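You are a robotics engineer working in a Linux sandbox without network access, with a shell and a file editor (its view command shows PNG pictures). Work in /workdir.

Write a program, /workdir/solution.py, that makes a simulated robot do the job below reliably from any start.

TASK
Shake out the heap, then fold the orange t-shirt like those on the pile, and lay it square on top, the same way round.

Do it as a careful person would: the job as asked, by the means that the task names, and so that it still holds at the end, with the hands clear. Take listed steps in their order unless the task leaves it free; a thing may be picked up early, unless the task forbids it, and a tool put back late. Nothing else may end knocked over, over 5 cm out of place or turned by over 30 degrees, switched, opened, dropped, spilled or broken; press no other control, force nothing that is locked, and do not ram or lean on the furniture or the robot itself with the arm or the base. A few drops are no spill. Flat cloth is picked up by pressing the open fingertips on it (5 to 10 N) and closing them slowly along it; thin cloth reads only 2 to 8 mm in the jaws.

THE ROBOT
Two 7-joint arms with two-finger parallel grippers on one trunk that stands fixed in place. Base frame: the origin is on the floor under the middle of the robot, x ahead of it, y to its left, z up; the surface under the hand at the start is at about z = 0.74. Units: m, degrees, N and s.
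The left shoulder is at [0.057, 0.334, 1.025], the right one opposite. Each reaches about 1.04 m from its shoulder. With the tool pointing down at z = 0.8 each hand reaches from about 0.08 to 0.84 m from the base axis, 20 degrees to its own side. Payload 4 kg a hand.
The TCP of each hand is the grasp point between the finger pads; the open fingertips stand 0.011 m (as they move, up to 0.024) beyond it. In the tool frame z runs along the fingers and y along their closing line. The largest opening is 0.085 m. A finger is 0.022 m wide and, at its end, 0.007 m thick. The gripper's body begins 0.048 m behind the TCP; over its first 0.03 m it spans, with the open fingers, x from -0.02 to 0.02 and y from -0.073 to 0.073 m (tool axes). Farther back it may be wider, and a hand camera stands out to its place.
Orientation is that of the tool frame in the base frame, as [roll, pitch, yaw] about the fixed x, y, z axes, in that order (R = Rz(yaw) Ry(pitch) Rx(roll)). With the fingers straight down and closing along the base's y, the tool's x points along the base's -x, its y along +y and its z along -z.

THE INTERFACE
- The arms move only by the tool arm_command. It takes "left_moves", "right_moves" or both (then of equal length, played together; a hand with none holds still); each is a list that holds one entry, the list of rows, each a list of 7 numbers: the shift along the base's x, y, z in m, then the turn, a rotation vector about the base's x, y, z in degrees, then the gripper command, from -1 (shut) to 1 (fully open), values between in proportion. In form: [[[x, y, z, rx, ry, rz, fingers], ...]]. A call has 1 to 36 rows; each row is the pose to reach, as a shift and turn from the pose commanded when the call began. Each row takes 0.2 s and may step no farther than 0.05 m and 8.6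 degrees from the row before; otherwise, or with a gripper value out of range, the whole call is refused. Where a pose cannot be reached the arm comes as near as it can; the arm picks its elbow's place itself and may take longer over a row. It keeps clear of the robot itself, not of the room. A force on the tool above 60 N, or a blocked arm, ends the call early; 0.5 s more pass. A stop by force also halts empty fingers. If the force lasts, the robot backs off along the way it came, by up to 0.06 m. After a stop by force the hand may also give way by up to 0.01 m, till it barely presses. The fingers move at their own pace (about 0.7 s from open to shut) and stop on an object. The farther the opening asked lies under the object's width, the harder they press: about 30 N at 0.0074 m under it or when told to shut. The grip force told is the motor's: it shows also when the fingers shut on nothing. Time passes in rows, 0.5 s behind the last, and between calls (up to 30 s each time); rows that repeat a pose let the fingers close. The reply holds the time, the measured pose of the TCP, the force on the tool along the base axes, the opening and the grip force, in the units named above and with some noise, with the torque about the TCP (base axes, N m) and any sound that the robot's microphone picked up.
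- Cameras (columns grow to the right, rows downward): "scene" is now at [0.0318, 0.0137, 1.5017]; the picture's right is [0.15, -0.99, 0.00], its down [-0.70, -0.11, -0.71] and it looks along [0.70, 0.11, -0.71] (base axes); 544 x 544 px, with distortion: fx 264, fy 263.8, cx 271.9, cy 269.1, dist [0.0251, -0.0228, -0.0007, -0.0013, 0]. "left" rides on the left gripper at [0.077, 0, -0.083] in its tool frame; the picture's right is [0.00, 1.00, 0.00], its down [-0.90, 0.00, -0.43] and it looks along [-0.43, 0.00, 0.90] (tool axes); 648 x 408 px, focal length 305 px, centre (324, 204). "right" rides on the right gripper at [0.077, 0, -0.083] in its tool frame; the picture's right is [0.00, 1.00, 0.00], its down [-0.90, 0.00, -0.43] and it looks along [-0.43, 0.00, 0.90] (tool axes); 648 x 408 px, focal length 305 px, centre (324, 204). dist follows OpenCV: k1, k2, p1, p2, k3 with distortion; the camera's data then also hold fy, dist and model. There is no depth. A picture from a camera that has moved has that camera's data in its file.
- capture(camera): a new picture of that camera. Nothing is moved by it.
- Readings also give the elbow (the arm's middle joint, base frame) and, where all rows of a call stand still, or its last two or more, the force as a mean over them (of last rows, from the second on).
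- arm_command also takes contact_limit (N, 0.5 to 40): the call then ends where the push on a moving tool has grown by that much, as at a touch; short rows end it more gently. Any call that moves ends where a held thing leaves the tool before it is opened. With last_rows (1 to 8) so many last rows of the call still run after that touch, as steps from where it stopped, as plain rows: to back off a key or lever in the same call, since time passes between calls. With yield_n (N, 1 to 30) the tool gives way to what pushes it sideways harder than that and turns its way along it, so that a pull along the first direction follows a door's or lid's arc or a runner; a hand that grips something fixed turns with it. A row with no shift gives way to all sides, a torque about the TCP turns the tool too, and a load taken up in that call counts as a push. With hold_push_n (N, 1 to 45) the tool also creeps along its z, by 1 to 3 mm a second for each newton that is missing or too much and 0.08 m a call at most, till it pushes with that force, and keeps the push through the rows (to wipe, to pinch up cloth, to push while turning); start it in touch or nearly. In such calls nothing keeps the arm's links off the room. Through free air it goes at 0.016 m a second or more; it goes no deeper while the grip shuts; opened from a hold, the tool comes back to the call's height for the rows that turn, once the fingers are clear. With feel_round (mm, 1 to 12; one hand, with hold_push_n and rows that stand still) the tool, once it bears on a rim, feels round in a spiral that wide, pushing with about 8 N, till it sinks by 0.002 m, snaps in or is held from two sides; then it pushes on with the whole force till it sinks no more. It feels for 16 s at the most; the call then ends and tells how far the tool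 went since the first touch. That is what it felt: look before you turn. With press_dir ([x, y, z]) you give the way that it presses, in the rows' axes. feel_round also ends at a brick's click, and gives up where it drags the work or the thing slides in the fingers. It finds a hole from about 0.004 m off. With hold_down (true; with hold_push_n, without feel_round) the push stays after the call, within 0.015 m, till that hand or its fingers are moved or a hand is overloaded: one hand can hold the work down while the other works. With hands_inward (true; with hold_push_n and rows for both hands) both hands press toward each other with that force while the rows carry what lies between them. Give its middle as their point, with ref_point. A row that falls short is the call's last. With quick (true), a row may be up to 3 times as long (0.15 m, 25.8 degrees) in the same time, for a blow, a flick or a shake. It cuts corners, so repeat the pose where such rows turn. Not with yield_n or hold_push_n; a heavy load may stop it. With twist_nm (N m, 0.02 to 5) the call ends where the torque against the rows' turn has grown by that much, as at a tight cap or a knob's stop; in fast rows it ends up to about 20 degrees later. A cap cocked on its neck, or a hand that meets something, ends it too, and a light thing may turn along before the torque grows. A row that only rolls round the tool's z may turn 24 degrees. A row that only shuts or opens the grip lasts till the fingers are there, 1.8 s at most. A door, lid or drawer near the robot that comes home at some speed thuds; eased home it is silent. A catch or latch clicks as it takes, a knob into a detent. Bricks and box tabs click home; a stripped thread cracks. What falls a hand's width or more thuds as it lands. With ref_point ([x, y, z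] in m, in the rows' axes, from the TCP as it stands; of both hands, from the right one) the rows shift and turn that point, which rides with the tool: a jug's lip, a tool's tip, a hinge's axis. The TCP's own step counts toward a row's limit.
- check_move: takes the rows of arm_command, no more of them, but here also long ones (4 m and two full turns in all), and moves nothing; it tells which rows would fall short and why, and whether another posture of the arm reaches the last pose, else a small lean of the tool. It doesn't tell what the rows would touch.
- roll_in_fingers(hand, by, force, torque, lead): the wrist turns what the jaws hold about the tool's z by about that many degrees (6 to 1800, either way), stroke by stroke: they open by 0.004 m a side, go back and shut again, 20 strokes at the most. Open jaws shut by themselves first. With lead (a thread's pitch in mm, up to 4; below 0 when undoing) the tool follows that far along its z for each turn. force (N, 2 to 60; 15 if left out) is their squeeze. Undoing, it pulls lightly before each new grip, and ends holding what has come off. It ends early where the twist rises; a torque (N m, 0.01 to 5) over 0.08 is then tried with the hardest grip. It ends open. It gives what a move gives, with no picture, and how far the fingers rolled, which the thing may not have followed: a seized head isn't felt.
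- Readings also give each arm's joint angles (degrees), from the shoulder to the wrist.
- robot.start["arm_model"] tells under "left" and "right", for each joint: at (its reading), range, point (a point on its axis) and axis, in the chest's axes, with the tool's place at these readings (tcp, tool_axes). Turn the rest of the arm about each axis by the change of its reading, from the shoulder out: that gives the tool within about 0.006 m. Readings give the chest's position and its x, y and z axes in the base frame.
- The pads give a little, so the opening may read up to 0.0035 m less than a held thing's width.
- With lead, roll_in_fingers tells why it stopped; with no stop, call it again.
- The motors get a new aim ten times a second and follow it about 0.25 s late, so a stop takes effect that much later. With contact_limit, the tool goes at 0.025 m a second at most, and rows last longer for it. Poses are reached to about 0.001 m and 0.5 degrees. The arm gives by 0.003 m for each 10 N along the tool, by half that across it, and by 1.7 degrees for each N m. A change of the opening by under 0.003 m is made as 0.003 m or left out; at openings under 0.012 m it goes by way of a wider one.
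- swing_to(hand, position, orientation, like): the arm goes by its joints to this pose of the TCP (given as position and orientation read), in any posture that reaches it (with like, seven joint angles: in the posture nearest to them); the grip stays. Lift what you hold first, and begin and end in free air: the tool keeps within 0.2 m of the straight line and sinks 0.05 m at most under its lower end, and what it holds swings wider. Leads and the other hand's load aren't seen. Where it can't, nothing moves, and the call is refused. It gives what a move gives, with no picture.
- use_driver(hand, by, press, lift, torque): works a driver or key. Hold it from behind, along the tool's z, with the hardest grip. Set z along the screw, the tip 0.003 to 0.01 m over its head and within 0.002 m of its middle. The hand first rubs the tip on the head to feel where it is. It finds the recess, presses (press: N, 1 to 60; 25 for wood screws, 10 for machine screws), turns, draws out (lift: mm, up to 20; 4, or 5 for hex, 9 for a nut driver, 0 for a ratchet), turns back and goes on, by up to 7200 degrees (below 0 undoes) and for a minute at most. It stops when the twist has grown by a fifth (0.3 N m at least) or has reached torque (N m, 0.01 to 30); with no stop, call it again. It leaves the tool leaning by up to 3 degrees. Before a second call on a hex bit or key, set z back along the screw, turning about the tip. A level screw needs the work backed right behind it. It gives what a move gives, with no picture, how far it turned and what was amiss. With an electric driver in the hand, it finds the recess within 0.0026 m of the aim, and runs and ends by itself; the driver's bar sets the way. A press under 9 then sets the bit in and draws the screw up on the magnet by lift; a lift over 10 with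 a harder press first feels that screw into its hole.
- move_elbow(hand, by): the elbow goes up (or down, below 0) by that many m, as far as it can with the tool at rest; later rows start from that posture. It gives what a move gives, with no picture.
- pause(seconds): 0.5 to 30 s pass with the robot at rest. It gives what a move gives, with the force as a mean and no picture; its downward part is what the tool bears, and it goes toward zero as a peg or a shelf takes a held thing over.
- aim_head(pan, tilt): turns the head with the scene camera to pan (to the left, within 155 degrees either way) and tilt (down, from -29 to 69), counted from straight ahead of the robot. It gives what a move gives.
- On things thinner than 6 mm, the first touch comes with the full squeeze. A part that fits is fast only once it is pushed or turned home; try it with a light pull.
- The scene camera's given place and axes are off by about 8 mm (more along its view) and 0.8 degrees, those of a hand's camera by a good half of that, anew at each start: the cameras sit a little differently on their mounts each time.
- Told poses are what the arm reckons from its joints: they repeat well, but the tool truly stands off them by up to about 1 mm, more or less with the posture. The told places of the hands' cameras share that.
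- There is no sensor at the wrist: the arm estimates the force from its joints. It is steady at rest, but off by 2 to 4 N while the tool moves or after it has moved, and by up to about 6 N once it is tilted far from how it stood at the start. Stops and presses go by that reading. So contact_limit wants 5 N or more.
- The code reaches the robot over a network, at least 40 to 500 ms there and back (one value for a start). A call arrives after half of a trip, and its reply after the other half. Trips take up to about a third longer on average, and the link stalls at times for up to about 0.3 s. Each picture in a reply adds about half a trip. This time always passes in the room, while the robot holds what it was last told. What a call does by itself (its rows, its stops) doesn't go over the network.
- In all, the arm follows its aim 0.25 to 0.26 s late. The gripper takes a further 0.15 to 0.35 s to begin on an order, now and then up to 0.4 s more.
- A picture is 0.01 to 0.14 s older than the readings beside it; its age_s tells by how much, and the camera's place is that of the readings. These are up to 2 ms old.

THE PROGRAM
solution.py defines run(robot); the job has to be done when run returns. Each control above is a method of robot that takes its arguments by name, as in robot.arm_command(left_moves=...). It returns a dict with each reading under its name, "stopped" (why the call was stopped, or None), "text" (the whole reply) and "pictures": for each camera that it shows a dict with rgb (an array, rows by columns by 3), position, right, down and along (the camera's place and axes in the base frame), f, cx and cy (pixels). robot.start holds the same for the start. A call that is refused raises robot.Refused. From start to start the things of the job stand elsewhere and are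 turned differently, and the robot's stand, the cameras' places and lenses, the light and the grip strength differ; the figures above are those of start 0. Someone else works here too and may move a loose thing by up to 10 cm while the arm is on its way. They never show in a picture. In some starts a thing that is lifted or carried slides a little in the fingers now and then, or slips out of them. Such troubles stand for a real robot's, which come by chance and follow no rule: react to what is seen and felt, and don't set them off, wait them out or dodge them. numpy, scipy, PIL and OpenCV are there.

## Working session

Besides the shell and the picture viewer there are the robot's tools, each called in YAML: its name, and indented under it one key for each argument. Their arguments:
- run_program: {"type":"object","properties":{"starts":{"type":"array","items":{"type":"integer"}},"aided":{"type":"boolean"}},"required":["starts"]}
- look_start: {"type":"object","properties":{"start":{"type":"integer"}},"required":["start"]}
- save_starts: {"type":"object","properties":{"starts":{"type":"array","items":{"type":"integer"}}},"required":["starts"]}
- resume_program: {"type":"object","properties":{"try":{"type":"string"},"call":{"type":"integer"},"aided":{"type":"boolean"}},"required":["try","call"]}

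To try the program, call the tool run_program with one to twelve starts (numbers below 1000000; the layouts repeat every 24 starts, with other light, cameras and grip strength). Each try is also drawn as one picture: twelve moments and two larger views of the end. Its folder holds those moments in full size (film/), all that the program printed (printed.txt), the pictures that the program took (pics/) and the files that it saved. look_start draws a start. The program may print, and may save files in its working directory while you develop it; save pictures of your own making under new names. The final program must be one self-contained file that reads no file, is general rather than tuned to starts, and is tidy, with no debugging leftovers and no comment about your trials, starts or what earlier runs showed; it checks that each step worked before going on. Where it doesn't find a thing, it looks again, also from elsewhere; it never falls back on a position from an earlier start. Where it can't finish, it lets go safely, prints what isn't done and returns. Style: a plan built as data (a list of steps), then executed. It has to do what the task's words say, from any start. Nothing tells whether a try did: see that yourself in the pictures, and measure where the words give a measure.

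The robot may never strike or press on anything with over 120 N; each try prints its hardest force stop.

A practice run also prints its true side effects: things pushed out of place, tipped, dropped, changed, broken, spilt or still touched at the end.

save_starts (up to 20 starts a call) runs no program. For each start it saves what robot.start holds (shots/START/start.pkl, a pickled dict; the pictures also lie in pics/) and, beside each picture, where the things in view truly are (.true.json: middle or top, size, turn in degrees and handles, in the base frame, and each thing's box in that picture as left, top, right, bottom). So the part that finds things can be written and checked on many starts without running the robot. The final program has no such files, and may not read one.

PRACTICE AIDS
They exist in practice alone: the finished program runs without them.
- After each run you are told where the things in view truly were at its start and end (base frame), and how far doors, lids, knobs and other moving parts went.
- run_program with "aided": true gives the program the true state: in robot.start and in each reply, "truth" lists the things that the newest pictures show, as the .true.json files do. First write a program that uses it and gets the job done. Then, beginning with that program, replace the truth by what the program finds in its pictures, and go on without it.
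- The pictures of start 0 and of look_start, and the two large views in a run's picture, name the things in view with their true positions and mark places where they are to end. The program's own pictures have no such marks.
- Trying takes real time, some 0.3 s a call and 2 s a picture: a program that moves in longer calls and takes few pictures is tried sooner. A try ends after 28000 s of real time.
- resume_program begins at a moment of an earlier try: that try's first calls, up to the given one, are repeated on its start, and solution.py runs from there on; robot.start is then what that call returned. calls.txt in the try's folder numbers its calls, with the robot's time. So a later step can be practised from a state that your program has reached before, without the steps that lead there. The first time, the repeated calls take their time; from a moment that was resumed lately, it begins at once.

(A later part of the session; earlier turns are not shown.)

View /workdir/view/b.png

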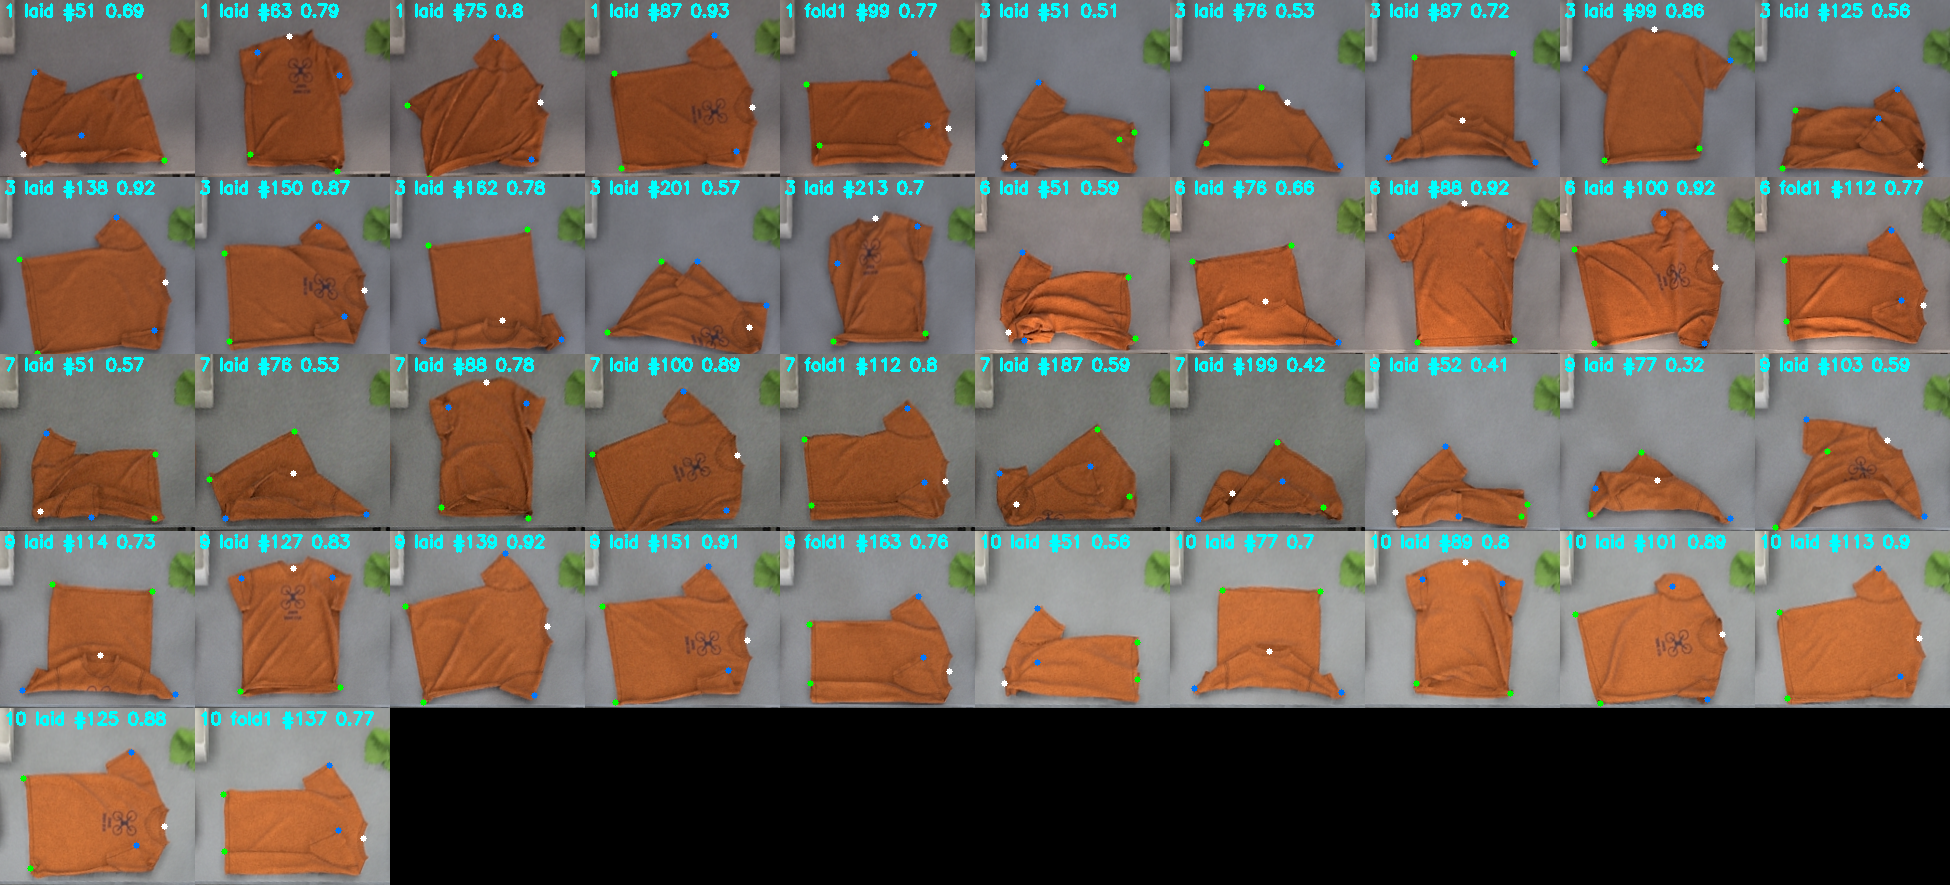

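View /workdir/view/a.png

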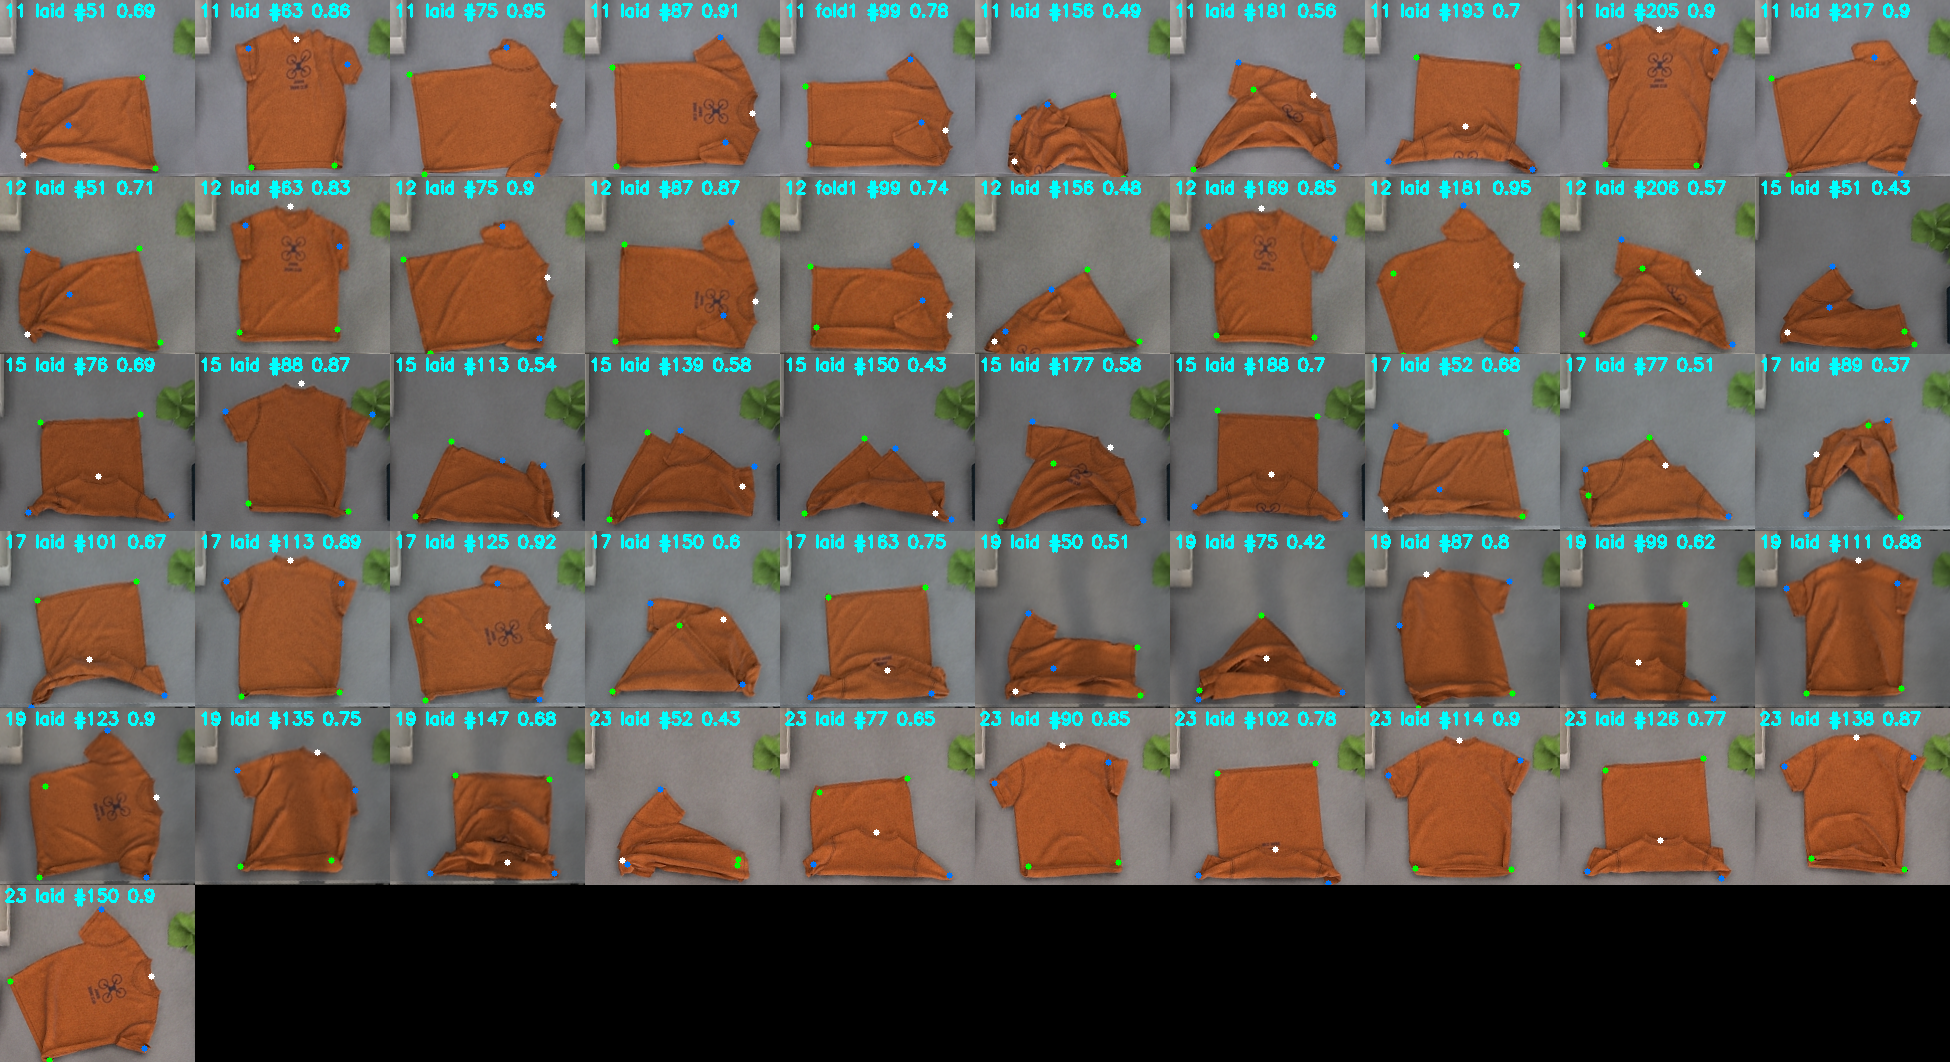

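```bash
cd /workdir; ls src; wc -l src/*.py; cat src/mk.sh; cat src/c_find.py
```

```text
a_motion.py
b_vision.py
c_find.py
d_pattern.py
dev.py
e_job.py
f_steps.py
mk.sh
old
old2
old3
res.sh
t1.py
t2.py
t3.py
t4.py
t9.py
x1.py
  247 src/a_motion.py
  108 src/b_vision.py
  272 src/c_find.py
   76 src/d_pattern.py
   43 src/dev.py
  194 src/e_job.py
  266 src/f_steps.py
   14 src/t1.py
    0 src/t2.py
    5 src/t3.py
    6 src/t4.py
    3 src/t9.py
   41 src/x1.py
 1275 total
#!/bin/bash
cd /workdir/src; cat a_motion.py b_vision.py c_find.py e_job.py f_steps.py dev.py $1 > ../solution.py; python -c "exec(open('/workdir/solution.py').read())"

# ------------------------------------------------------------------ finding

def orangeness(sheet):
    red, green, blue = cv2.split(cv2.GaussianBlur(sheet.rgb.astype(np.float32), (0, 0), 0.7))
    return (2 * red - green - blue) / (red + green + blue + 10)


class Patch:
    """One connected piece of orange cloth on a sheet."""

    def __init__(self, sheet, contour):
        self.sheet = sheet
        self.mask = cv2.drawContours(np.zeros(sheet.seen.shape, np.uint8), [contour], 0, 1, -1) > 0
        self.outline = sheet.place(contour[:, 0])[:, :2]
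        self.points = sheet.places[self.mask][:, :2]
        self.centre = self.points.mean(axis=0)
        self.area = len(self.points) * sheet.cell ** 2

    def print_points(self):
        """Where the dark print shows on the cloth."""
        tone, green = orangeness(self.sheet), self.sheet.rgb[..., 1]
        bare = ~self.mask | ~self.sheet.seen | ((tone < 0.2) & (green > np.median(green[self.mask])))
        inner = cv2.distanceTransform(np.uint8(~bare), cv2.DIST_L2, 3) * self.sheet.cell > 0.012
        return self.sheet.places[inner & (tone < 0.7 * np.median(tone[self.mask]))][:, :2]

    def shows_print(self):
        return len(self.print_points()) * self.sheet.cell ** 2 > 0.0002

    def edge(self, through, outward):
        """Where the line through a place leaves the cloth."""
        offsets = self.outline - through
        on_line = np.abs(offsets @ across(outward)) < 0.004
        if not on_line.any():
            raise Setback("the cloth does not lie as it should")
        reach = offsets[on_line] @ outward
        return through + outward * reach[reach > reach.max() - 0.006].mean()

    def sides(self, through, way):
        """Where the line through a place leaves the cloth on either hand."""
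        return np.array([self.edge(through, way), self.edge(through, -way)])

    def corners(self):
        """The outline's sharp convex corners, counter-clockwise, as places in `outline`."""
        back, ahead = (np.roll(self.outline, k, axis=0) - self.outline for k in (16, -16))
        turn = np.degrees(np.arctan2(back[:, 1] * ahead[:, 0] - back[:, 0] * ahead[:, 1], -np.sum(back * ahead, axis=1)))
        peaks = (turn > 52) & (turn == maximum_filter1d(turn, 31, mode="wrap"))
        return np.flatnonzero(peaks)

    def outermost(self, way):
        return self.outline[np.argmax(self.outline @ way)]

    def walk(self, start, distance, way):
        """The place on the outline that far from a start, to the side of `way`."""
        ring = self.outline[np.abs(np.linalg.norm(self.outline - start, axis=1) - distance) < 0.0016]
        return ring[np.argmax(ring @ way)]

    def profile(self, origin, outward, offsets):
        """How far out the outline reaches at each of the offsets to the left of a line (nan: nowhere)."""
        reach, left = ((self.outline - origin) @ np.array([outward, across(outward)]).T).T
        return np.array([reach[on].max() if on.any() else np.nan for on in np.abs(left - offsets[:, None]) < 0.002])

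    def side_line(self, origin, outward, offsets):
        """The straight line that a stretch of the outline follows: a point, its outward normal and the misfit."""
        reach = self.profile(origin, outward, offsets)
        if np.isnan(reach).any():
            raise Setback("the cloth does not lie as it should")
        slope, level = theilslopes(reach, offsets, method="joint")[:2]
        return origin + level * outward, unit(outward - slope * across(outward)), np.abs(reach - level - slope * offsets).mean()

    def neck(self, origin, up):
        """The left and right end of the collar's scoop in the outline beyond a place, if it shows."""
        offsets = np.arange(-0.11, 0.111, 0.002)
        reach = self.profile(origin, up, offsets)
        scoops = [(np.nan_to_num(np.mean(np.linspace(reach[a], reach[b], b - a + 1) - reach[a:b + 1]), nan=-1), a, b)
                  for a in range(len(offsets)) for b in range(a + 44, min(a + 68, len(offsets)))]
        depth, a, b = max(scoops)
        return [origin + reach[i] * up + offsets[i] * across(up) for i in (b, a)] if depth > 0.004 else None

    def tip(self, near, outward, within):
        """The outline's outermost point near a place, and the way that the cloth points there."""
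        close = self.outline[np.linalg.norm(self.outline - near, axis=1) < within]
        if not len(close):
            raise Setback("the cloth's tip is not where it was seen")
        reach = close @ outward
        tip = close[reach > reach.max() - 0.002].mean(axis=0)
        behind = self.points[np.linalg.norm(self.points - tip, axis=1) < 0.035]
        return tip, unit(tip - behind.mean(axis=0)) if len(behind) else outward


def patches(sheet, without=None, least=0.004, sever=0.004):
    """The orange pieces on a sheet, largest first; bridges thinner than `sever` are cut."""
    mask = (orangeness(sheet) > 0.3) & sheet.seen
    if without is not None:
        mask &= without.outside(sheet.places[..., :2]) > 0.012
    disc = cv2.getStructuringElement(cv2.MORPH_ELLIPSE, (int(sever / sheet.cell) | 1,) * 2)
    contours, _ = cv2.findContours(cv2.morphologyEx(np.uint8(mask), cv2.MORPH_OPEN, disc),
                                   cv2.RETR_EXTERNAL, cv2.CHAIN_APPROX_NONE)
    contours = [c for c in contours if cv2.contourArea(c) * sheet.cell ** 2 > least]
    return [Patch(sheet, c) for c in sorted(contours, key=cv2.contourArea, reverse=True)]


def other_cloth(picture):
    """The places where something lies that has neither the table's colour nor the shirt's."""
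    sheet = top_view(picture, 0.01, 0.004)
    colour = cv2.GaussianBlur(sheet.rgb.astype(np.float32), (0, 0), 1.0)
    colour /= colour.sum(axis=2, keepdims=True) + 10
    orange = cv2.dilate(np.uint8(orangeness(sheet) > 0.3), np.ones((5, 5))) > 0
    table = np.median(colour[sheet.seen & ~orange], axis=0)
    odd = (np.linalg.norm(colour - table, axis=2) > 0.12) & sheet.seen & ~orange
    return sheet.places[cv2.morphologyEx(np.uint8(odd), cv2.MORPH_OPEN, np.ones((3, 3))) > 0][:, :2]


class Layout:
    """How a shirt lies, by the best fit of its pattern: `up` runs from the hem to the collar, `left` across."""

    def __init__(self, shirt, expected):
        cell, middle = 0.005, 120
        inside = cv2.fillPoly(np.zeros((2 * middle + 1,) * 2, np.uint8), [np.int32(np.round(PATTERN / cell + middle))[:, ::-1]], 1)
        beyond, within = (np.minimum(cv2.distanceTransform(m, cv2.DIST_L2, 5) * cell, most)
                          for m, most in ((1 - inside, 0.06), (inside, 0.03)))
        outline, shifts = shirt.outline[::5], np.mgrid[-0.14:0.141:0.01, -0.14:0.141:0.01].reshape(2, -1).T
        trailed = outline[:, 0] > outline[:, 0].min() + 0.05
        self.shirt, self.chest = shirt, np.median(shirt.print_points(), axis=0) if shirt.shows_print() else None
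        fits = []
        for angle in range(0, 360, 6):
            basis = np.array([direction(angle), direction(angle + 90)])
            cells = np.int32(np.round(((outline - shirt.centre) @ basis.T + shifts[:, None]) / cell)) + middle
            rows, columns = np.clip(cells, 0, 2 * middle).transpose(2, 0, 1)
            misfit = np.mean(beyond[rows, columns] + trailed * within[rows, columns], axis=1)
            if self.chest is not None:
                misfit += 0.15 * np.minimum(np.linalg.norm((self.chest - shirt.centre) @ basis.T + shifts - PRINT, axis=1), 0.15)
            fits.append((misfit.min() - 0.0015 * (basis[0] @ expected > 0.7), basis, shifts[np.argmin(misfit)]))
        _, (self.up, self.left), shift = min(fits, key=lambda fit: fit[0])
        self.centre = shirt.centre - shift[0] * self.up - shift[1] * self.left

    def grip(self, corner):
        """Where and which way to close the fingers, to take a corner from both flanks."""
        tip, way = self.shirt.tip(corner, unit(corner - self.centre), 0.003)
        return tip - 0.014 * way, across(way)

    def left_first(self, grips):
        """Two grips in the order in which the hands can take them."""
        middle = 20 if grips[0][0][1] + grips[1][0][1] > 2 * self.shirt.centre[1] else -20
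        return grips if abs(line_turn(grips[0][0], grips[1][0]) - middle) < 90 else grips[::-1]

    def sleeve(self, side):
        return self.shirt.outermost(self.up + 1.7 * side * self.left)

    def seam(self):
        """The left hem corner, the way its seam runs and the seam's mean bend; nothing if that side is not open."""
        corners = self.shirt.outline[self.shirt.corners()]
        if not len(corners) or self.shirt.area < 0.06:
            return None
        corner = corners[np.argmax(corners @ (self.left - self.up))]
        seam = np.array([self.shirt.walk(corner, distance, self.up + self.left) for distance in np.linspace(0.03, 0.18, 11)])
        up, to_sleeve = unit(seam[-1] - seam[0]), self.sleeve(1) - corner
        bend = np.abs((seam - corner) @ across(up)).mean()
        fits = bend < 0.032 and up @ self.up > 0.8 and 0.345 < np.linalg.norm(to_sleeve) < 0.45 and to_sleeve @ across(up) > -0.015
        return (corner, up, bend) if fits else None

    def hem(self):
        """Grips at both hem corners, if the whole hem shows."""
        outline, corners = self.shirt.outline, self.shirt.corners()
        found = []
        for a, b in zip(corners, np.roll(corners, -1)):
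            chord = outline[b] - outline[a]
            inward = across(unit(chord))
            bulge = np.abs((np.roll(outline, -a, axis=0)[:(b - a) % len(outline) + 1] - outline[a]) @ inward)
            if 0.24 < np.linalg.norm(chord) < 0.39 and bulge.mean() < 0.012 and inward @ self.up > 0.6:
                found.append((inward @ self.up, a, b))
        return self.left_first([self.grip(outline[i]) for i in max(found)[1:]]) if found else None

    def top(self, apart):
        """Grips at both sleeves or shoulders, if they lie that far apart."""
        tips = [self.sleeve(side) for side in (1, -1)]
        return self.left_first([self.grip(tip) for tip in tips]) if np.linalg.norm(tips[0] - tips[1]) > apart else None

    def side(self):
        """Grips at the hem corner and the shoulder of the left side, if that side lies open."""
        seam, turn = self.seam(), heading(self.up)
        if seam is None or not -125 < turn < 30:
            return None
        corner, up, _ = seam
        sleeve, left = self.sleeve(1), across(up)
        if turn > -30:
            return [self.grip(corner), (self.grip(sleeve)[0], across(unit(sleeve - corner)))]
        shoulder = self.shirt.walk(sleeve, np.clip((sleeve - corner) @ left + 0.01, 0.02, 0.115), up - left)
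        up = unit(shoulder - corner)
        return [self.grip(corner), (shoulder - 0.016 * up, across(up))]

    def crease(self):
        """Grips at both ends of the far fold line, if the shirt lies flat on its back with the collar to the right."""
        seam = self.chest is not None and abs(heading(self.up) + 90) < 30 and self.seam()
        neck = seam and self.shirt.neck(self.chest, self.up)
        if not neck:
            return None
        corner, up, bend = seam
        left, collar = across(up), np.mean(neck, axis=0)
        log("   seam", bend, (collar - corner) @ up, (corner - collar) @ left, (corner - self.chest) @ left, (collar - self.chest) @ up)
        if not (bend < 0.0125 and 0.445 < (collar - corner) @ up < 0.51 and (collar - self.chest) @ up > 0.115
                and abs((corner - collar) @ left - 0.18) < 0.03 and abs((corner - self.chest) @ left - 0.175) < 0.03):
            return None
        hem, top = self.shirt.walk(corner, 0.068, -up - left), self.shirt.walk(collar, 0.124, left)
        up = unit(top - hem)
        return [(hem + 0.016 * up, across(up)), (top - 0.016 * up, across(up))]

    def holds(self):
        """The ways to take the shirt up by something that hung free, each with its grips; the best first."""
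        held, side, spread = self.shirt.outline[:, 0].min() + 0.12, self.side(), self.shirt.area > 0.125
        ways = [(BY_SIDE, spread and side), (BY_TOP, self.top(0.36 if spread else 0.42)), (BY_SIDE, side), (BY_HEM, self.hem())]
        return [(hold, grips) for hold, grips in ways if grips and max(place[0] for place, _ in grips) > held]


class Box:
    """A rectangle on the table; `up` runs along its length."""

    def __init__(self, centre, up, width, length):
        self.centre, self.up, self.left = np.asarray(centre, float), up, across(up)
        self.width, self.length = width, length

    def at(self, up, left):
        return self.centre + up * self.up + left * self.left

    def corners(self):
        return np.array([self.at(a * self.length / 2, b * self.width / 2) for a in (1, -1) for b in (1, -1)])

    def outside(self, points):
        """How far the points lie outside (below 0: inside)."""
        offset = points - self.centre
        return np.maximum(np.abs(offset @ self.up) - self.length / 2, np.abs(offset @ self.left) - self.width / 2)


def fit_box(patch, up):
    """The rectangle that the outline follows, with its length about along `up`."""
    angle = nearest_turn(cv2.minAreaRect(np.float32(patch.outline))[2], heading(up), 90.0)
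    sides = [np.ptp(np.percentile(patch.points @ direction(angle + a), [1, 99])) for a in (90, 0)]

    def box(v):
        return Box(v[:2], direction(np.degrees(v[2])), v[3], v[4])

    return box(least_squares(lambda v: box(v).outside(patch.outline), [*patch.centre, np.radians(angle), *sides],
                             loss="cauchy", f_scale=0.005).x)


def find_pile(picture, near=None):
    """The folded shirts: a full rectangle with the print on top. Its `up` points to the collar."""
    sheet = top_view(picture, PILE_HEIGHT - 0.008)
    for sever in (0.01, 0.08, 0.13):
        found = []
        for patch in patches(sheet, least=0.03, sever=sever):
            if patch.area < 0.07 and patch.shows_print() and (near is None or np.linalg.norm(patch.centre - near) < 0.15):
                marks = patch.print_points()
                middle = np.median(marks, axis=0)
                marks = marks[np.linalg.norm(marks - middle, axis=1) < 0.1]
                box = fit_box(patch, unit(patch.centre - marks.mean(axis=0)))
                found.append((np.mean(np.abs(box.outside(patch.outline))), box))
        if found and min(f[0] for f in found) < 0.007:
            return min(found, key=lambda f: f[0])[1]
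    return None


def find_front_edge(picture, pile):
    """The x of the table's front edge: the last long straight change of colour before the pile."""
    first = 0.19
    sheet = Sheet(picture, [first, pile.centre[1] - 0.6, TABLE], [1, 0, 0], [0, 1, 0],
                  (pile.corners()[:, 0].min() - first, 0.7))
    light = np.log(cv2.blur(sheet.rgb.astype(np.float32), (9, 1)) + 10)
    change = np.percentile(np.abs(light[4:] - light[:-4]).sum(axis=2), 60, axis=1)
    last = np.flatnonzero(change > 0.5 * change.max())[-1]
    return first + sheet.cell * (2 + max(last - 6, 0) + np.argmax(change[max(last - 6, 0):last + 1]))
```

```bash
cd /workdir; cat src/e_job.py src/f_steps.py
```

```text
# ----------------------------------------------------------------- handling

class Job:
    """What is known about the table, and the moves that all steps share."""

    def __init__(self, robot):
        self.robot, self.arms = robot, Arms(robot)
        self.mounts = {}
        self.pile = self.pile_edge = self.front = self.near = self.middle = self.others = None
        self.span = self.twists = self.crease = None
        self.up, self.lays, self.over_pile = np.zeros(2), [], False

    def picture(self, camera):
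        picture = dict(self.robot.capture(camera=camera)["pictures"][camera], camera=camera)
        if camera == "scene":
            picture["arm_points"] = []
            for hand in HANDS:
                tcp, back = self.arms.position(hand), -self.arms.axes(hand)[:, 2]
                joints = [tcp + 0.06 * back, tcp + WRIST_BACK * back, self.arms.state[hand + "_elbow"], SHOULDER[hand]]
                picture["arm_points"] += [p for a, b in zip(joints, joints[1:]) for p in np.linspace(a, b, 12)]
        return remounted(picture, self.mounts.get(camera, np.zeros(6)))

    def look(self, hand, xy, distance):
        """A picture from above with one hand's camera."""
        self.go({hand: view_pose(hand, above(xy, 0), distance)}, hold=1)
        return self.picture(hand)

    def pieces(self, height, picture=None):
        """The orange pieces beside the pile, taken to lie that high; the largest first."""
        return [p for p in patches(top_view(picture or self.picture("scene"), height), without=self.pile, least=0.002)
                if abs(p.centre[1] - self.middle) < 0.5 and p.centre[0] > self.front - 0.05]

    def shirt(self, height, picture=None):
        found = self.pieces(height, picture)
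        require(found, "the shirt is not in view")
        return found[0]

    def is_clear(self, places):
        """Which of the places lie on the table, away from the pile and from other cloth."""
        places = np.asarray(places)
        away = cdist(places, self.others).min(axis=1) > 0.028 if len(self.others) else True
        return away & (self.pile.outside(places) > 0.025) & (places[:, 0] > self.front + 0.01)

    def lane(self, x):
        return np.array([x, self.middle])

    def holding(self):
        return [hand for hand in HANDS if self.arms.holds(hand)]

    def go(self, *keys, **options):
        """Move, and see that the move ran through and that each hand still has what it had."""
        had = self.holding()
        stopped = self.arms.move(*keys, **options)
        if any(self.arms.opening[hand] == SHUT and not self.arms.holds(hand) for hand in had):
            raise Tangle("the cloth slipped out of the fingers")
        if stopped and "contact_limit" not in options:
            raise Setback(stopped)
        return stopped

    def shifted(self, hands, shift, opening=None):
        return {hand: (self.arms.aim[hand][0] + shift, None, opening) for hand in hands}

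    def raised(self, hands, height):
        return {hand: (np.maximum(self.arms.aim[hand][0], [-1, -1, TABLE + height]),) for hand in hands}

    def park(self, hands=HANDS):
        """Take empty hands up and out of the head camera's view."""
        self.go(self.raised(hands, 0.15), {h: (self.arms.home[h], tool(0), WIDE) for h in hands})
        for hand in hands:
            self.arms.unwind(hand)

    def release(self):
        """Put down whatever the hands hold, and take them clear."""
        held = self.holding()
        if held and self.arms.tips(held[0])[2] > TABLE + 0.06:
            shift = above(self.lane(self.near + 0.15), 0.05) - np.mean([self.arms.tips(h) for h in held], axis=0)
            self.arms.move(self.shifted(held, shift * [1, 1, 0]), self.shifted(held, shift))
        self.arms.move(self.shifted(HANDS, [0, 0, 0.003], 0.05))
        self.arms.move(self.raised(HANDS, 0.15))
        for hand in HANDS:
            self.arms.unwind(hand)
        self.park()

    def pinch(self, poses):
        """Press the open fingertips on the cloth, close them and see that each hand got hold."""
        def lifted(height, opening=None):
            return {h: (p + [0, 0, height], axes, gap if opening is None else opening)
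                    for h, (p, axes, gap) in poses.items()}

        self.go(lifted(0.08), lifted(0.02), dict(lifted(0.0), step=0.008))
        note(self.arms, "down")
        self.go(lifted(0.002, SHUT))
        if any(self.arms.gap(hand) > 0.012 for hand in poses):
            self.arms.wait(0.8)
        note(self.arms, "closed")
        if not all(self.arms.holds(hand) for hand in poses):
            raise Setback("the fingers did not get hold of the cloth")

    def take_tip(self, hand, guess, outward):
        """Look closely at a tip of the cloth and pinch it from both flanks."""
        tip, way = self.shirt(0.006, self.look(hand, guess, 0.26)).tip(guess, outward, 0.06)
        log("tip", hand, guess, outward, tip, way)
        self.pinch({hand: pinch_pose(hand, tip - 0.014 * way, across(way), 0.04, heading(tip - SHOULDER[hand][:2]))})

    def line_poses(self, grips, opening, height=0.0, lean=0.0):
        """The poses to pinch at two places, left hand first, with the wrists set so that they can come side by side."""
        places = [place for place, _ in grips]
        require(self.is_clear(places).all(), "something is in the way where the shirt has to be taken", Tangle)
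        require(abs(line_turn(*places)) < 112, "the arms would have to cross", Tangle)
        return {h: pinch_pose(h, place, closing, opening, line_turn(*places) / 2 - 30 * SIDE[h], height, lean * SIDE[h])
                for h, (place, closing) in zip(HANDS, grips)}

    def can_take(self, grips):
        try:
            return bool(grips and self.line_poses(grips, 0.04))
        except Tangle:
            return False

    def take_line(self, *how):
        self.pinch(self.line_poses(*how))

    def lift_and_lay(self, hold, grips, opening=0.04, slack=0.01):
        self.take_line(grips, opening)
        most = min(hold.span, np.linalg.norm(grips[0][0] - grips[1][0]) + hold.draw)
        self.carry(self.lane(self.near + 0.26), hold.path[0][1] + 0.07, 0, hold.splay, slack, most)
        self.lay(hold, most)

    def held_line(self):
        """The middle and the turn of the line between the hands; notes its length and how the wrists stand to it."""
        left, right = (self.arms.tips(hand)[:2] for hand in HANDS)
        turn = line_turn(left, right)
        self.span = float(np.linalg.norm(left - right))
        self.twists = {hand: self.arms.yaw(hand) - turn for hand in HANDS}
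        return (left + right) / 2, turn

    def line(self, middle, height, turn, splay):
        """Both hands holding their line of cloth: side by side, or turned from there to the left."""
        left = direction(90 + turn)
        return {h: grip_pose(above(middle + SIDE[h] * self.span / 2 * left, height), twist + turn, -splay * SIDE[h] * left)
                for h, twist in self.twists.items()}

    def carry(self, end, height, turn, splay, slack=0.0, most=1.0):
        """Lift the line of cloth and take it to another place and turn."""
        start, turned = self.held_line()
        self.span = min(self.span - slack, most)
        low = self.arms.tips("left")[2] - TABLE
        self.go(*[self.line(start + part * (end - start), low + rise * (height - low), turned + part * (turn - turned), splay)
                  for rise, part in ((0.15, 0.03), (0.35, 0.15), (0.55, 0.35), (0.75, 0.55), (0.9, 0.8), (1, 1))])

    def shake(self, hands):
        strokes = [self.shifted(hands, [0, 0, z]) for z in (-0.09, -0.09, 0, 0) * 2]
        self.go(*strokes, step=0.1, quick=True)

    def stretch(self, most):
        """Draw the hands apart until the cloth between them is taut."""
        if self.span < most - 0.004:
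            apart = {h: (self.arms.aim[h][0] + [0, SIDE[h] * (most - self.span) / 2, 0],) for h in HANDS}
            taut = self.go(apart, step=0.01, contact_limit=5)
            self.span = self.arms.tips("left")[1] - self.arms.tips("right")[1] - (0.01 if taut else 0)
            note(self.arms, f"stretch {self.span:.3f}")

    def lay(self, hold, span):
        """Shake the hanging shirt and pull it taut; lower it while drawing it over the table, and let go."""
        self.lays.append(hold)
        self.up = direction(hold.collar)
        self.shake(HANDS)
        self.stretch(span)
        snap(self, "hang")
        start, *path = [self.line(self.lane(self.near + x), height, 0, hold.splay) for x, height in hold.path]
        self.go(start, hold=2)
        self.go(*path, step=0.035)
        self.set_down(TOWARD_ROBOT)

    def set_down(self, way, rim=0.028):
        """Release an edge that was just laid down, brush the rim that was in the jaws flat along `way`, and go clear."""
        self.go(self.shifted(HANDS, [0, 0, 0], 0.024))
        self.go(self.shifted(HANDS, [*(rim + 0.008) * way, 0]), self.shifted(HANDS, [*(rim + 0.03) * way, 0.04]), step=0.015)
        self.park()

    def turn_over(self, ends, flaps, out, height, splay=0.0):
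        """Carry the held edge in an arc over a fold line, which lies `flaps` from the `ends` toward `out`."""
        left = unit(ends[0] - ends[1])
        keys = [{} for _ in range(8)]
        for hand, end, flap in zip(HANDS, ends, flaps):
            start, yaw = self.arms.tips(hand)[:2], self.arms.yaw(hand)
            fold = end + flap * out
            first = np.arccos(np.clip((start - fold) @ out / flap, -1, 1))
            aside = (start - fold) @ across(out) * across(out)
            for key, part in zip(keys, np.linspace(0, 1, 9)[1:]):
                angle = first + part * (np.pi - first)
                place = fold + flap * np.cos(angle) * out + (1 - part) * aside
                key[hand] = grip_pose(above(place, part * height + 0.72 * flap * np.sin(angle)), yaw, -splay * SIDE[hand] * left)
        self.go(*keys, step=0.03)

# -------------------------------------------------------------------- steps

def note_pile(job, pile):
    job.pile = pile
    job.pile_edge = pile.corners()[:, 1].min()


def survey(job):
    """Find the pile and the table's edge, and learn how the cameras sit."""
    for hand in HANDS:
        job.arms.unwind(hand)
    for pan, tilt in ((0, 52), (25, 52), (-25, 52), (0, 38), (0, 65)):
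        job.robot.aim_head(pan=pan, tilt=tilt)
        pile = find_pile(job.picture("scene"))
        if pile is not None:
            break
    require(pile is not None, "the pile is not in view")
    job.robot.aim_head(pan=heading([0.6, pile.centre[1] - 0.35]), tilt=52)
    job.mounts = {}
    pictures = [job.picture("scene")]
    for hand in HANDS:
        side = SIDE[hand]
        target = above([max(pile.centre[0] + 0.05, 0.58), pile.centre[1] - 0.2 + 0.06 * side], 0.02)
        for yaw, lean, distance in ((60 * side, 25, 0.42), (0, 0, 0.36), (0, 30, 0.46), (-70 * side, 30, 0.42)):
            job.go({hand: view_pose(hand, target, distance, yaw, lean)}, hold=1)
            pictures.append(job.picture(hand))
        job.park([hand])
    job.mounts, matches = fit_mounts(pictures)
    picture = job.picture("scene")
    pile = find_pile(picture)
    require(matches >= 100 and pile is not None, "the cameras' pictures do not agree")
    note_pile(job, pile)
    job.others = other_cloth(picture)
    job.front = find_front_edge(picture, pile)
    job.near = max(job.front + 0.055, 0.27)
    job.middle = job.pile_edge - 0.325
    job.arms.home["right"][1] = min(job.middle - 0.32, -0.45)
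    log("pile", pile.centre, heading(pile.up), pile.width, pile.length, "front", job.front, matches)


def take_from_pile(job):
    """Lift a shirt that did not come to lie well on the pile off it again, by its collar."""
    job.park(["right"])
    for pressed in (0.007, 0.004, 0.001):
        try:
            job.pinch({"left": pinch_pose("left", job.pile.at(0.07, 0), job.pile.left, 0.06, 0, PILE_HEIGHT + pressed)})
            break
        except Setback:
            job.go(job.shifted(["left"], [0, 0, 0.05], 0.06))
    require(job.holding(), "the shirt is not on the pile")
    job.over_pile, job.lays = False, []
    job.go(job.raised(["left"], 0.52))


def pick_up(job):
    """Get the shirt into one hand: the heap by its outermost tip, a laid shirt by the tip that hung free."""
    if job.holding():
        return
    pieces = job.pieces(0.006 if job.lays else 0.02)
    if job.over_pile and not (pieces and pieces[0].area > 0.02):
        take_from_pile(job)
        return
    require(pieces, "the shirt is not in view")
    shirt = pieces[0]
    tips = shirt.outline[job.is_clear(shirt.outline)]
    require(len(tips), "the shirt lies where it cannot be taken")
    if job.lays:
        layout, tip = Layout(shirt, job.up), tips[np.argmax(tips[:, 0])]
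        hand = "left" if (tip - layout.centre) @ layout.up < 0 and tip[1] > job.middle - 0.22 else "right"
    else:
        offsets = tips - shirt.centre
        tip, hand = tips[np.argmax(np.linalg.norm(offsets, axis=1) + 0.3 * offsets[:, 1])], "left"
    job.park([OTHER[hand]])
    job.take_tip(hand, tip, unit(tip - shirt.centre))
    job.over_pile = False


def shake_out(job):
    """Shake the shirt in one hand, trail it over the table, take its far tip in the other and shake it in both."""
    hand = job.holding()[0]
    side, free = SIDE[hand], OTHER[hand]
    x = max(job.front + 0.26, 0.5)
    start, end = (job.middle - 0.075, job.middle + 0.365) if hand == "left" else (job.middle + 0.15, job.middle - 0.29)
    if job.arms.opening[free] < WIDE:
        job.go(job.shifted([free], [0, 0.03 * SIDE[free], 0.03], WIDE))
        job.park([free])
    job.go(job.raised([hand], 0.2), {hand: grip_pose(above([x, start], 0.6), 30 * side)})
    job.shake([hand])
    job.arms.wait(0.8)
    job.go({hand: grip_pose(above([x, start + 0.72 * (end - start)], 0.28), 50 * side)},
           {hand: grip_pose(above([x, end], 0.24), 50 * side)}, step=0.035)
    tail = job.shirt(0.01)
    truth(job, "trail")
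    offsets = tail.outline - [x, end]
    far = np.argmax(np.linalg.norm(offsets, axis=1) * (side * offsets[:, 1] < 0))
    job.take_tip(free, tail.outline[far], unit(offsets[far]))
    job.held_line()
    job.span, job.twists[hand] = min(job.span - 0.02, 0.44), 25 * side
    job.go(job.raised(HANDS, 0.12), job.line(job.lane(job.near + 0.26), 0.6, 0, BY_TIPS.splay))
    job.lay(BY_TIPS if job.lays else BY_TIPS._replace(collar=90), BY_TIPS.span)


def open_out(job):
    """Lift the shirt by the best edge that shows and lay it out again, until it lies flat on its back."""
    for _ in range(MOST_LAYS):
        layout = Layout(job.shirt(0.005), job.up)
        truth(job, "laid")
        log("layout", heading(layout.up), layout.shirt.area, layout.chest)
        job.crease = layout.crease()
        if job.can_take(job.crease):
            return
        budget(job)
        for hold, grips in layout.holds():
            if job.can_take(grips) and job.lays[-3:] != [hold] * 3:
                log("tips", hold.collar, grips, np.linalg.norm(grips[0][0] - grips[1][0]))
                job.lift_and_lay(hold, grips)
                break
        else:
            note(job.arms, "== #0 retrail")
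            pick_up(job)
            shake_out(job)
    raise Tangle("the shirt did not come to lie flat")


def fold_first_side(job):
    """Lift the shirt along one fold line and lay it on its front, with that side folded over the back."""
    job.lift_and_lay(BY_CREASE, job.crease, 0.035, 0.0)


def fold_second_side(job):
    """Take the far side by its hem corner and its sleeve, and turn it over the back."""
    shirt = job.shirt(0.006)
    truth(job, "fold1")
    origin, inward, misfit = shirt.side_line(shirt.centre, TOWARD_ROBOT, np.linspace(-0.17, 0.17, 35))
    out, left = -inward, across(-inward)
    corner, sleeve = shirt.outermost(out + 1.2 * left), shirt.outermost(out + 0.1 * left)
    edges = [shirt.edge(corner - 0.018 * left, out), shirt.edge(sleeve + 0.02 * left, out)]
    reach = [(edge - origin) @ out for edge in edges]
    neck = shirt.neck(origin + FOLDED_WIDTH / 2 * out, -left)
    collar = (np.mean(neck, axis=0) - origin) @ out if neck else FOLDED_WIDTH / 2
    log("second", origin, heading(out), misfit, edges, reach, "collar", neck and collar, shirt.shows_print())
    seam = Layout(shirt, job.up).seam()
    log("   far seam", seam)
    require(misfit < 0.006 and abs(reach[0] - 0.279) < 0.022 and reach[1] > 0.31 and abs(collar - 0.103) < 0.02
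            and seam and seam[2] < 0.01 and not shirt.shows_print(), "the first side is not folded as it should be")
    job.take_line([(edge - 0.008 * out, out) for edge in edges], 0.04)
    widths = [HEM_WIDTH, np.clip(2 * collar + 0.004, HEM_WIDTH + 0.004, HEM_WIDTH + 0.02)]
    held = [job.arms.tips(hand)[:2] for hand in HANDS]
    flaps = [(tips - origin) @ out - width - 0.008 for tips, width in zip(held, widths)]
    job.turn_over([tips - 2 * flap * out for tips, flap in zip(held, flaps)], flaps, out, 0.012)
    job.set_down(-out)


def fold_in_half(job):
    """Draw the folded strip toward the pile by its hem, and turn the hem over onto the shoulders."""
    shirt = job.shirt(0.008)
    truth(job, "fold2")
    strip = fit_box(shirt, job.up)
    up = job.up = strip.up
    log("strip", strip.centre, heading(up), strip.width, strip.length, np.abs(strip.outside(shirt.outline)).mean(), strip.outside(shirt.outline).max())
    require(abs(strip.width - HEM_WIDTH) < 0.025 and strip.length > 0.42, "the sides are not folded as they should be", Tangle)
    sides = shirt.sides(strip.at(0.04 - strip.length / 2, 0), strip.left)
    inside = max(np.linalg.norm(sides[0] - sides[1]) / 2 - 0.016, 0.08)
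    hem = [shirt.edge(sides.mean(axis=0) - inside * SIDE[h] * strip.left, -up) for h in HANDS]
    lengths = [(shirt.edge(place, up) - place) @ up for place in hem]
    job.take_line([(place + 0.006 * up, up) for place in hem], 0.036, 0.001, 15)
    pull = max(min(job.pile_edge + 0.07, 0.16) - max(job.arms.tips(h)[1] for h in HANDS), 0)
    job.go(*[job.shifted(HANDS, [*(-part * pull * up), height]) for part, height in ((0.3, 0.1), (1, 0.18))], step=0.025)
    shirt = job.shirt(0.008)
    truth(job, "pulled")
    shoulders = [shirt.edge(place, up) @ up for place in hem]
    fold = np.mean(shoulders) - FOLDED_LENGTH + 0.018
    flaps = [length - 0.024 - (shoulder - fold) for length, shoulder in zip(lengths, shoulders)]
    chest = shirt.sides(hem[0] + (fold + 0.17 - hem[0] @ up) * up, strip.left).mean(axis=0)
    aside = np.clip((chest - np.mean(hem, axis=0)) @ strip.left, -0.015, 0.015) * strip.left
    log("half", lengths, shoulders, fold, flaps, "hem", np.linalg.norm(sides[0] - sides[1]), aside)
    job.turn_over([place + aside + (fold + flap - place @ up) * up for place, flap in zip(hem, flaps)], flaps, -up, 0.018, 15)
    job.set_down(up, 0.024)


def stack(job):
    """Lift the folded shirt by its fold and lay it on the pile, front up."""
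    note_pile(job, find_pile(job.picture("scene"), job.pile.centre) or job.pile)
    truth(job, "fold3")
    shirt = job.shirt(0.012)
    packet = fit_box(shirt, job.up)
    log("packet", packet.centre, heading(packet.up), packet.width, packet.length, packet.outside(shirt.outline).max(), "pile", job.pile.centre, heading(job.pile.up), job.pile.width, job.pile.length)
    require(abs(packet.width - FOLDED_WIDTH) < 0.03 and abs(packet.length - FOLDED_LENGTH) < 0.035,
            "the folded shirt is not the size of those on the pile", Tangle)
    fold = [shirt.edge(packet.at(0, -0.08 * SIDE[h]), -packet.up) for h in HANDS]
    job.take_line([(place + 0.013 * packet.up, packet.up) for place in fold], 0.046, 0.002, 15)
    hang = packet.length - 0.03
    job.carry(np.array([job.pile.centre[0], job.pile_edge - 0.1]), PILE_HEIGHT + hang + 0.06, heading(job.pile.up), 15)

    def at(along, height):
        return job.line(job.pile.at(0.04 - FOLDED_LENGTH / 2 + along, 0), PILE_HEIGHT + height, heading(job.pile.up), 15)

    job.over_pile = True
    for _ in range(3):
        job.go(at(hang + 0.015, hang + 0.045), hold=3)
        pile = find_pile(job.picture("scene"), job.pile.centre)
        truth(job, "over")
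        log("pile again", pile and (pile.centre, heading(pile.up), pile.width, pile.length))
        if pile is None or pile.up @ job.pile.up < 0.8 or np.linalg.norm(pile.centre - job.pile.centre) < 0.015:
            break
        note_pile(job, pile)
    job.go(at(hang + 0.01, hang + 0.025), at(0.5 * hang, 0.62 * hang), at(0.1 * hang, 0.05), at(0, 0.02), step=0.025)
    job.set_down(-job.pile.up, 0.025)


def inspect(job):
    """See that the shirt lies square on the pile, front up and with nothing sticking out."""
    pile, picture = job.pile, job.look("left", job.pile.at(0.04, 0), 0.42)
    truth(job, "close4")
    job.park(["left"])
    tops = [p for p in patches(top_view(picture, PILE_HEIGHT + 0.012), least=0.02, sever=0.006) if pile.outside(p.centre) < 0]
    require(tops and tops[0].shows_print(), "the shirt does not lie front up on the pile", Tangle)
    outline, box = tops[0].outline, fit_box(tops[0], pile.up)
    chest = np.median(tops[0].print_points(), axis=0)
    log("inspect", box.width, box.length, box.outside(outline).max(), pile.outside(outline).max(), (chest - box.centre) @ box.up, (chest - box.centre) @ box.left)
    require(abs(box.width - FOLDED_WIDTH) < 0.024 and abs(box.length - FOLDED_LENGTH) < 0.024
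            and box.outside(outline).max() < 0.017 and pile.outside(outline).max() < 0.03
            and np.linalg.norm(chest - box.at(-0.02, 0)) < 0.026, "the shirt does not lie neatly on the pile", Tangle)


# Each step with the one to go back to after a setback; after a tangle that is always pick_up.
PLAN = [
    (survey, survey),
    (pick_up, pick_up),
    (shake_out, pick_up),
    (open_out, open_out),
    (fold_first_side, open_out),
    (fold_second_side, open_out),
    (fold_in_half, fold_in_half),
    (stack, stack),
    (inspect, inspect),
]
MOST_LAYS, MOST_SETBACKS = 8, 16
LAST_FRESH_START, LAST_TRY = 1000, 1500


def run(robot):
    job = Job(Spy(robot))
    steps = [step for step, _ in PLAN]
    index, trouble, start = 0, None, robot.start["clock"]
    index, job = resumed(robot, steps, job)
    for _ in range(MOST_SETBACKS):
        try:
            if trouble and not (isinstance(trouble, Tangle) and len(job.holding()) == 1):
                job.release()
            while index < len(steps):
                note(job.arms, f"== #{job.robot.n} " + steps[index].__name__); budget(job, index)
                steps[index](job)
                save_job(job)
                index += 1
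            note(job.arms, f"end #{job.robot.n}")
            return
        except (Setback, robot.Refused) as error:
            note(job.arms, f"SETBACK #{job.robot.n} {error}")
            afresh, trouble = isinstance(error, Tangle) or str(error) == str(trouble), error
            if job.arms.state["clock"] - start > (LAST_FRESH_START if steps[index] is inspect else LAST_TRY):
                break
            index = min(index, steps.index(pick_up if afresh else PLAN[index][1]))
    job.release()
    print(f"Not done: {', '.join(step.__name__.replace('_', ' ') for step in steps[index:])} ({trouble}).")
```

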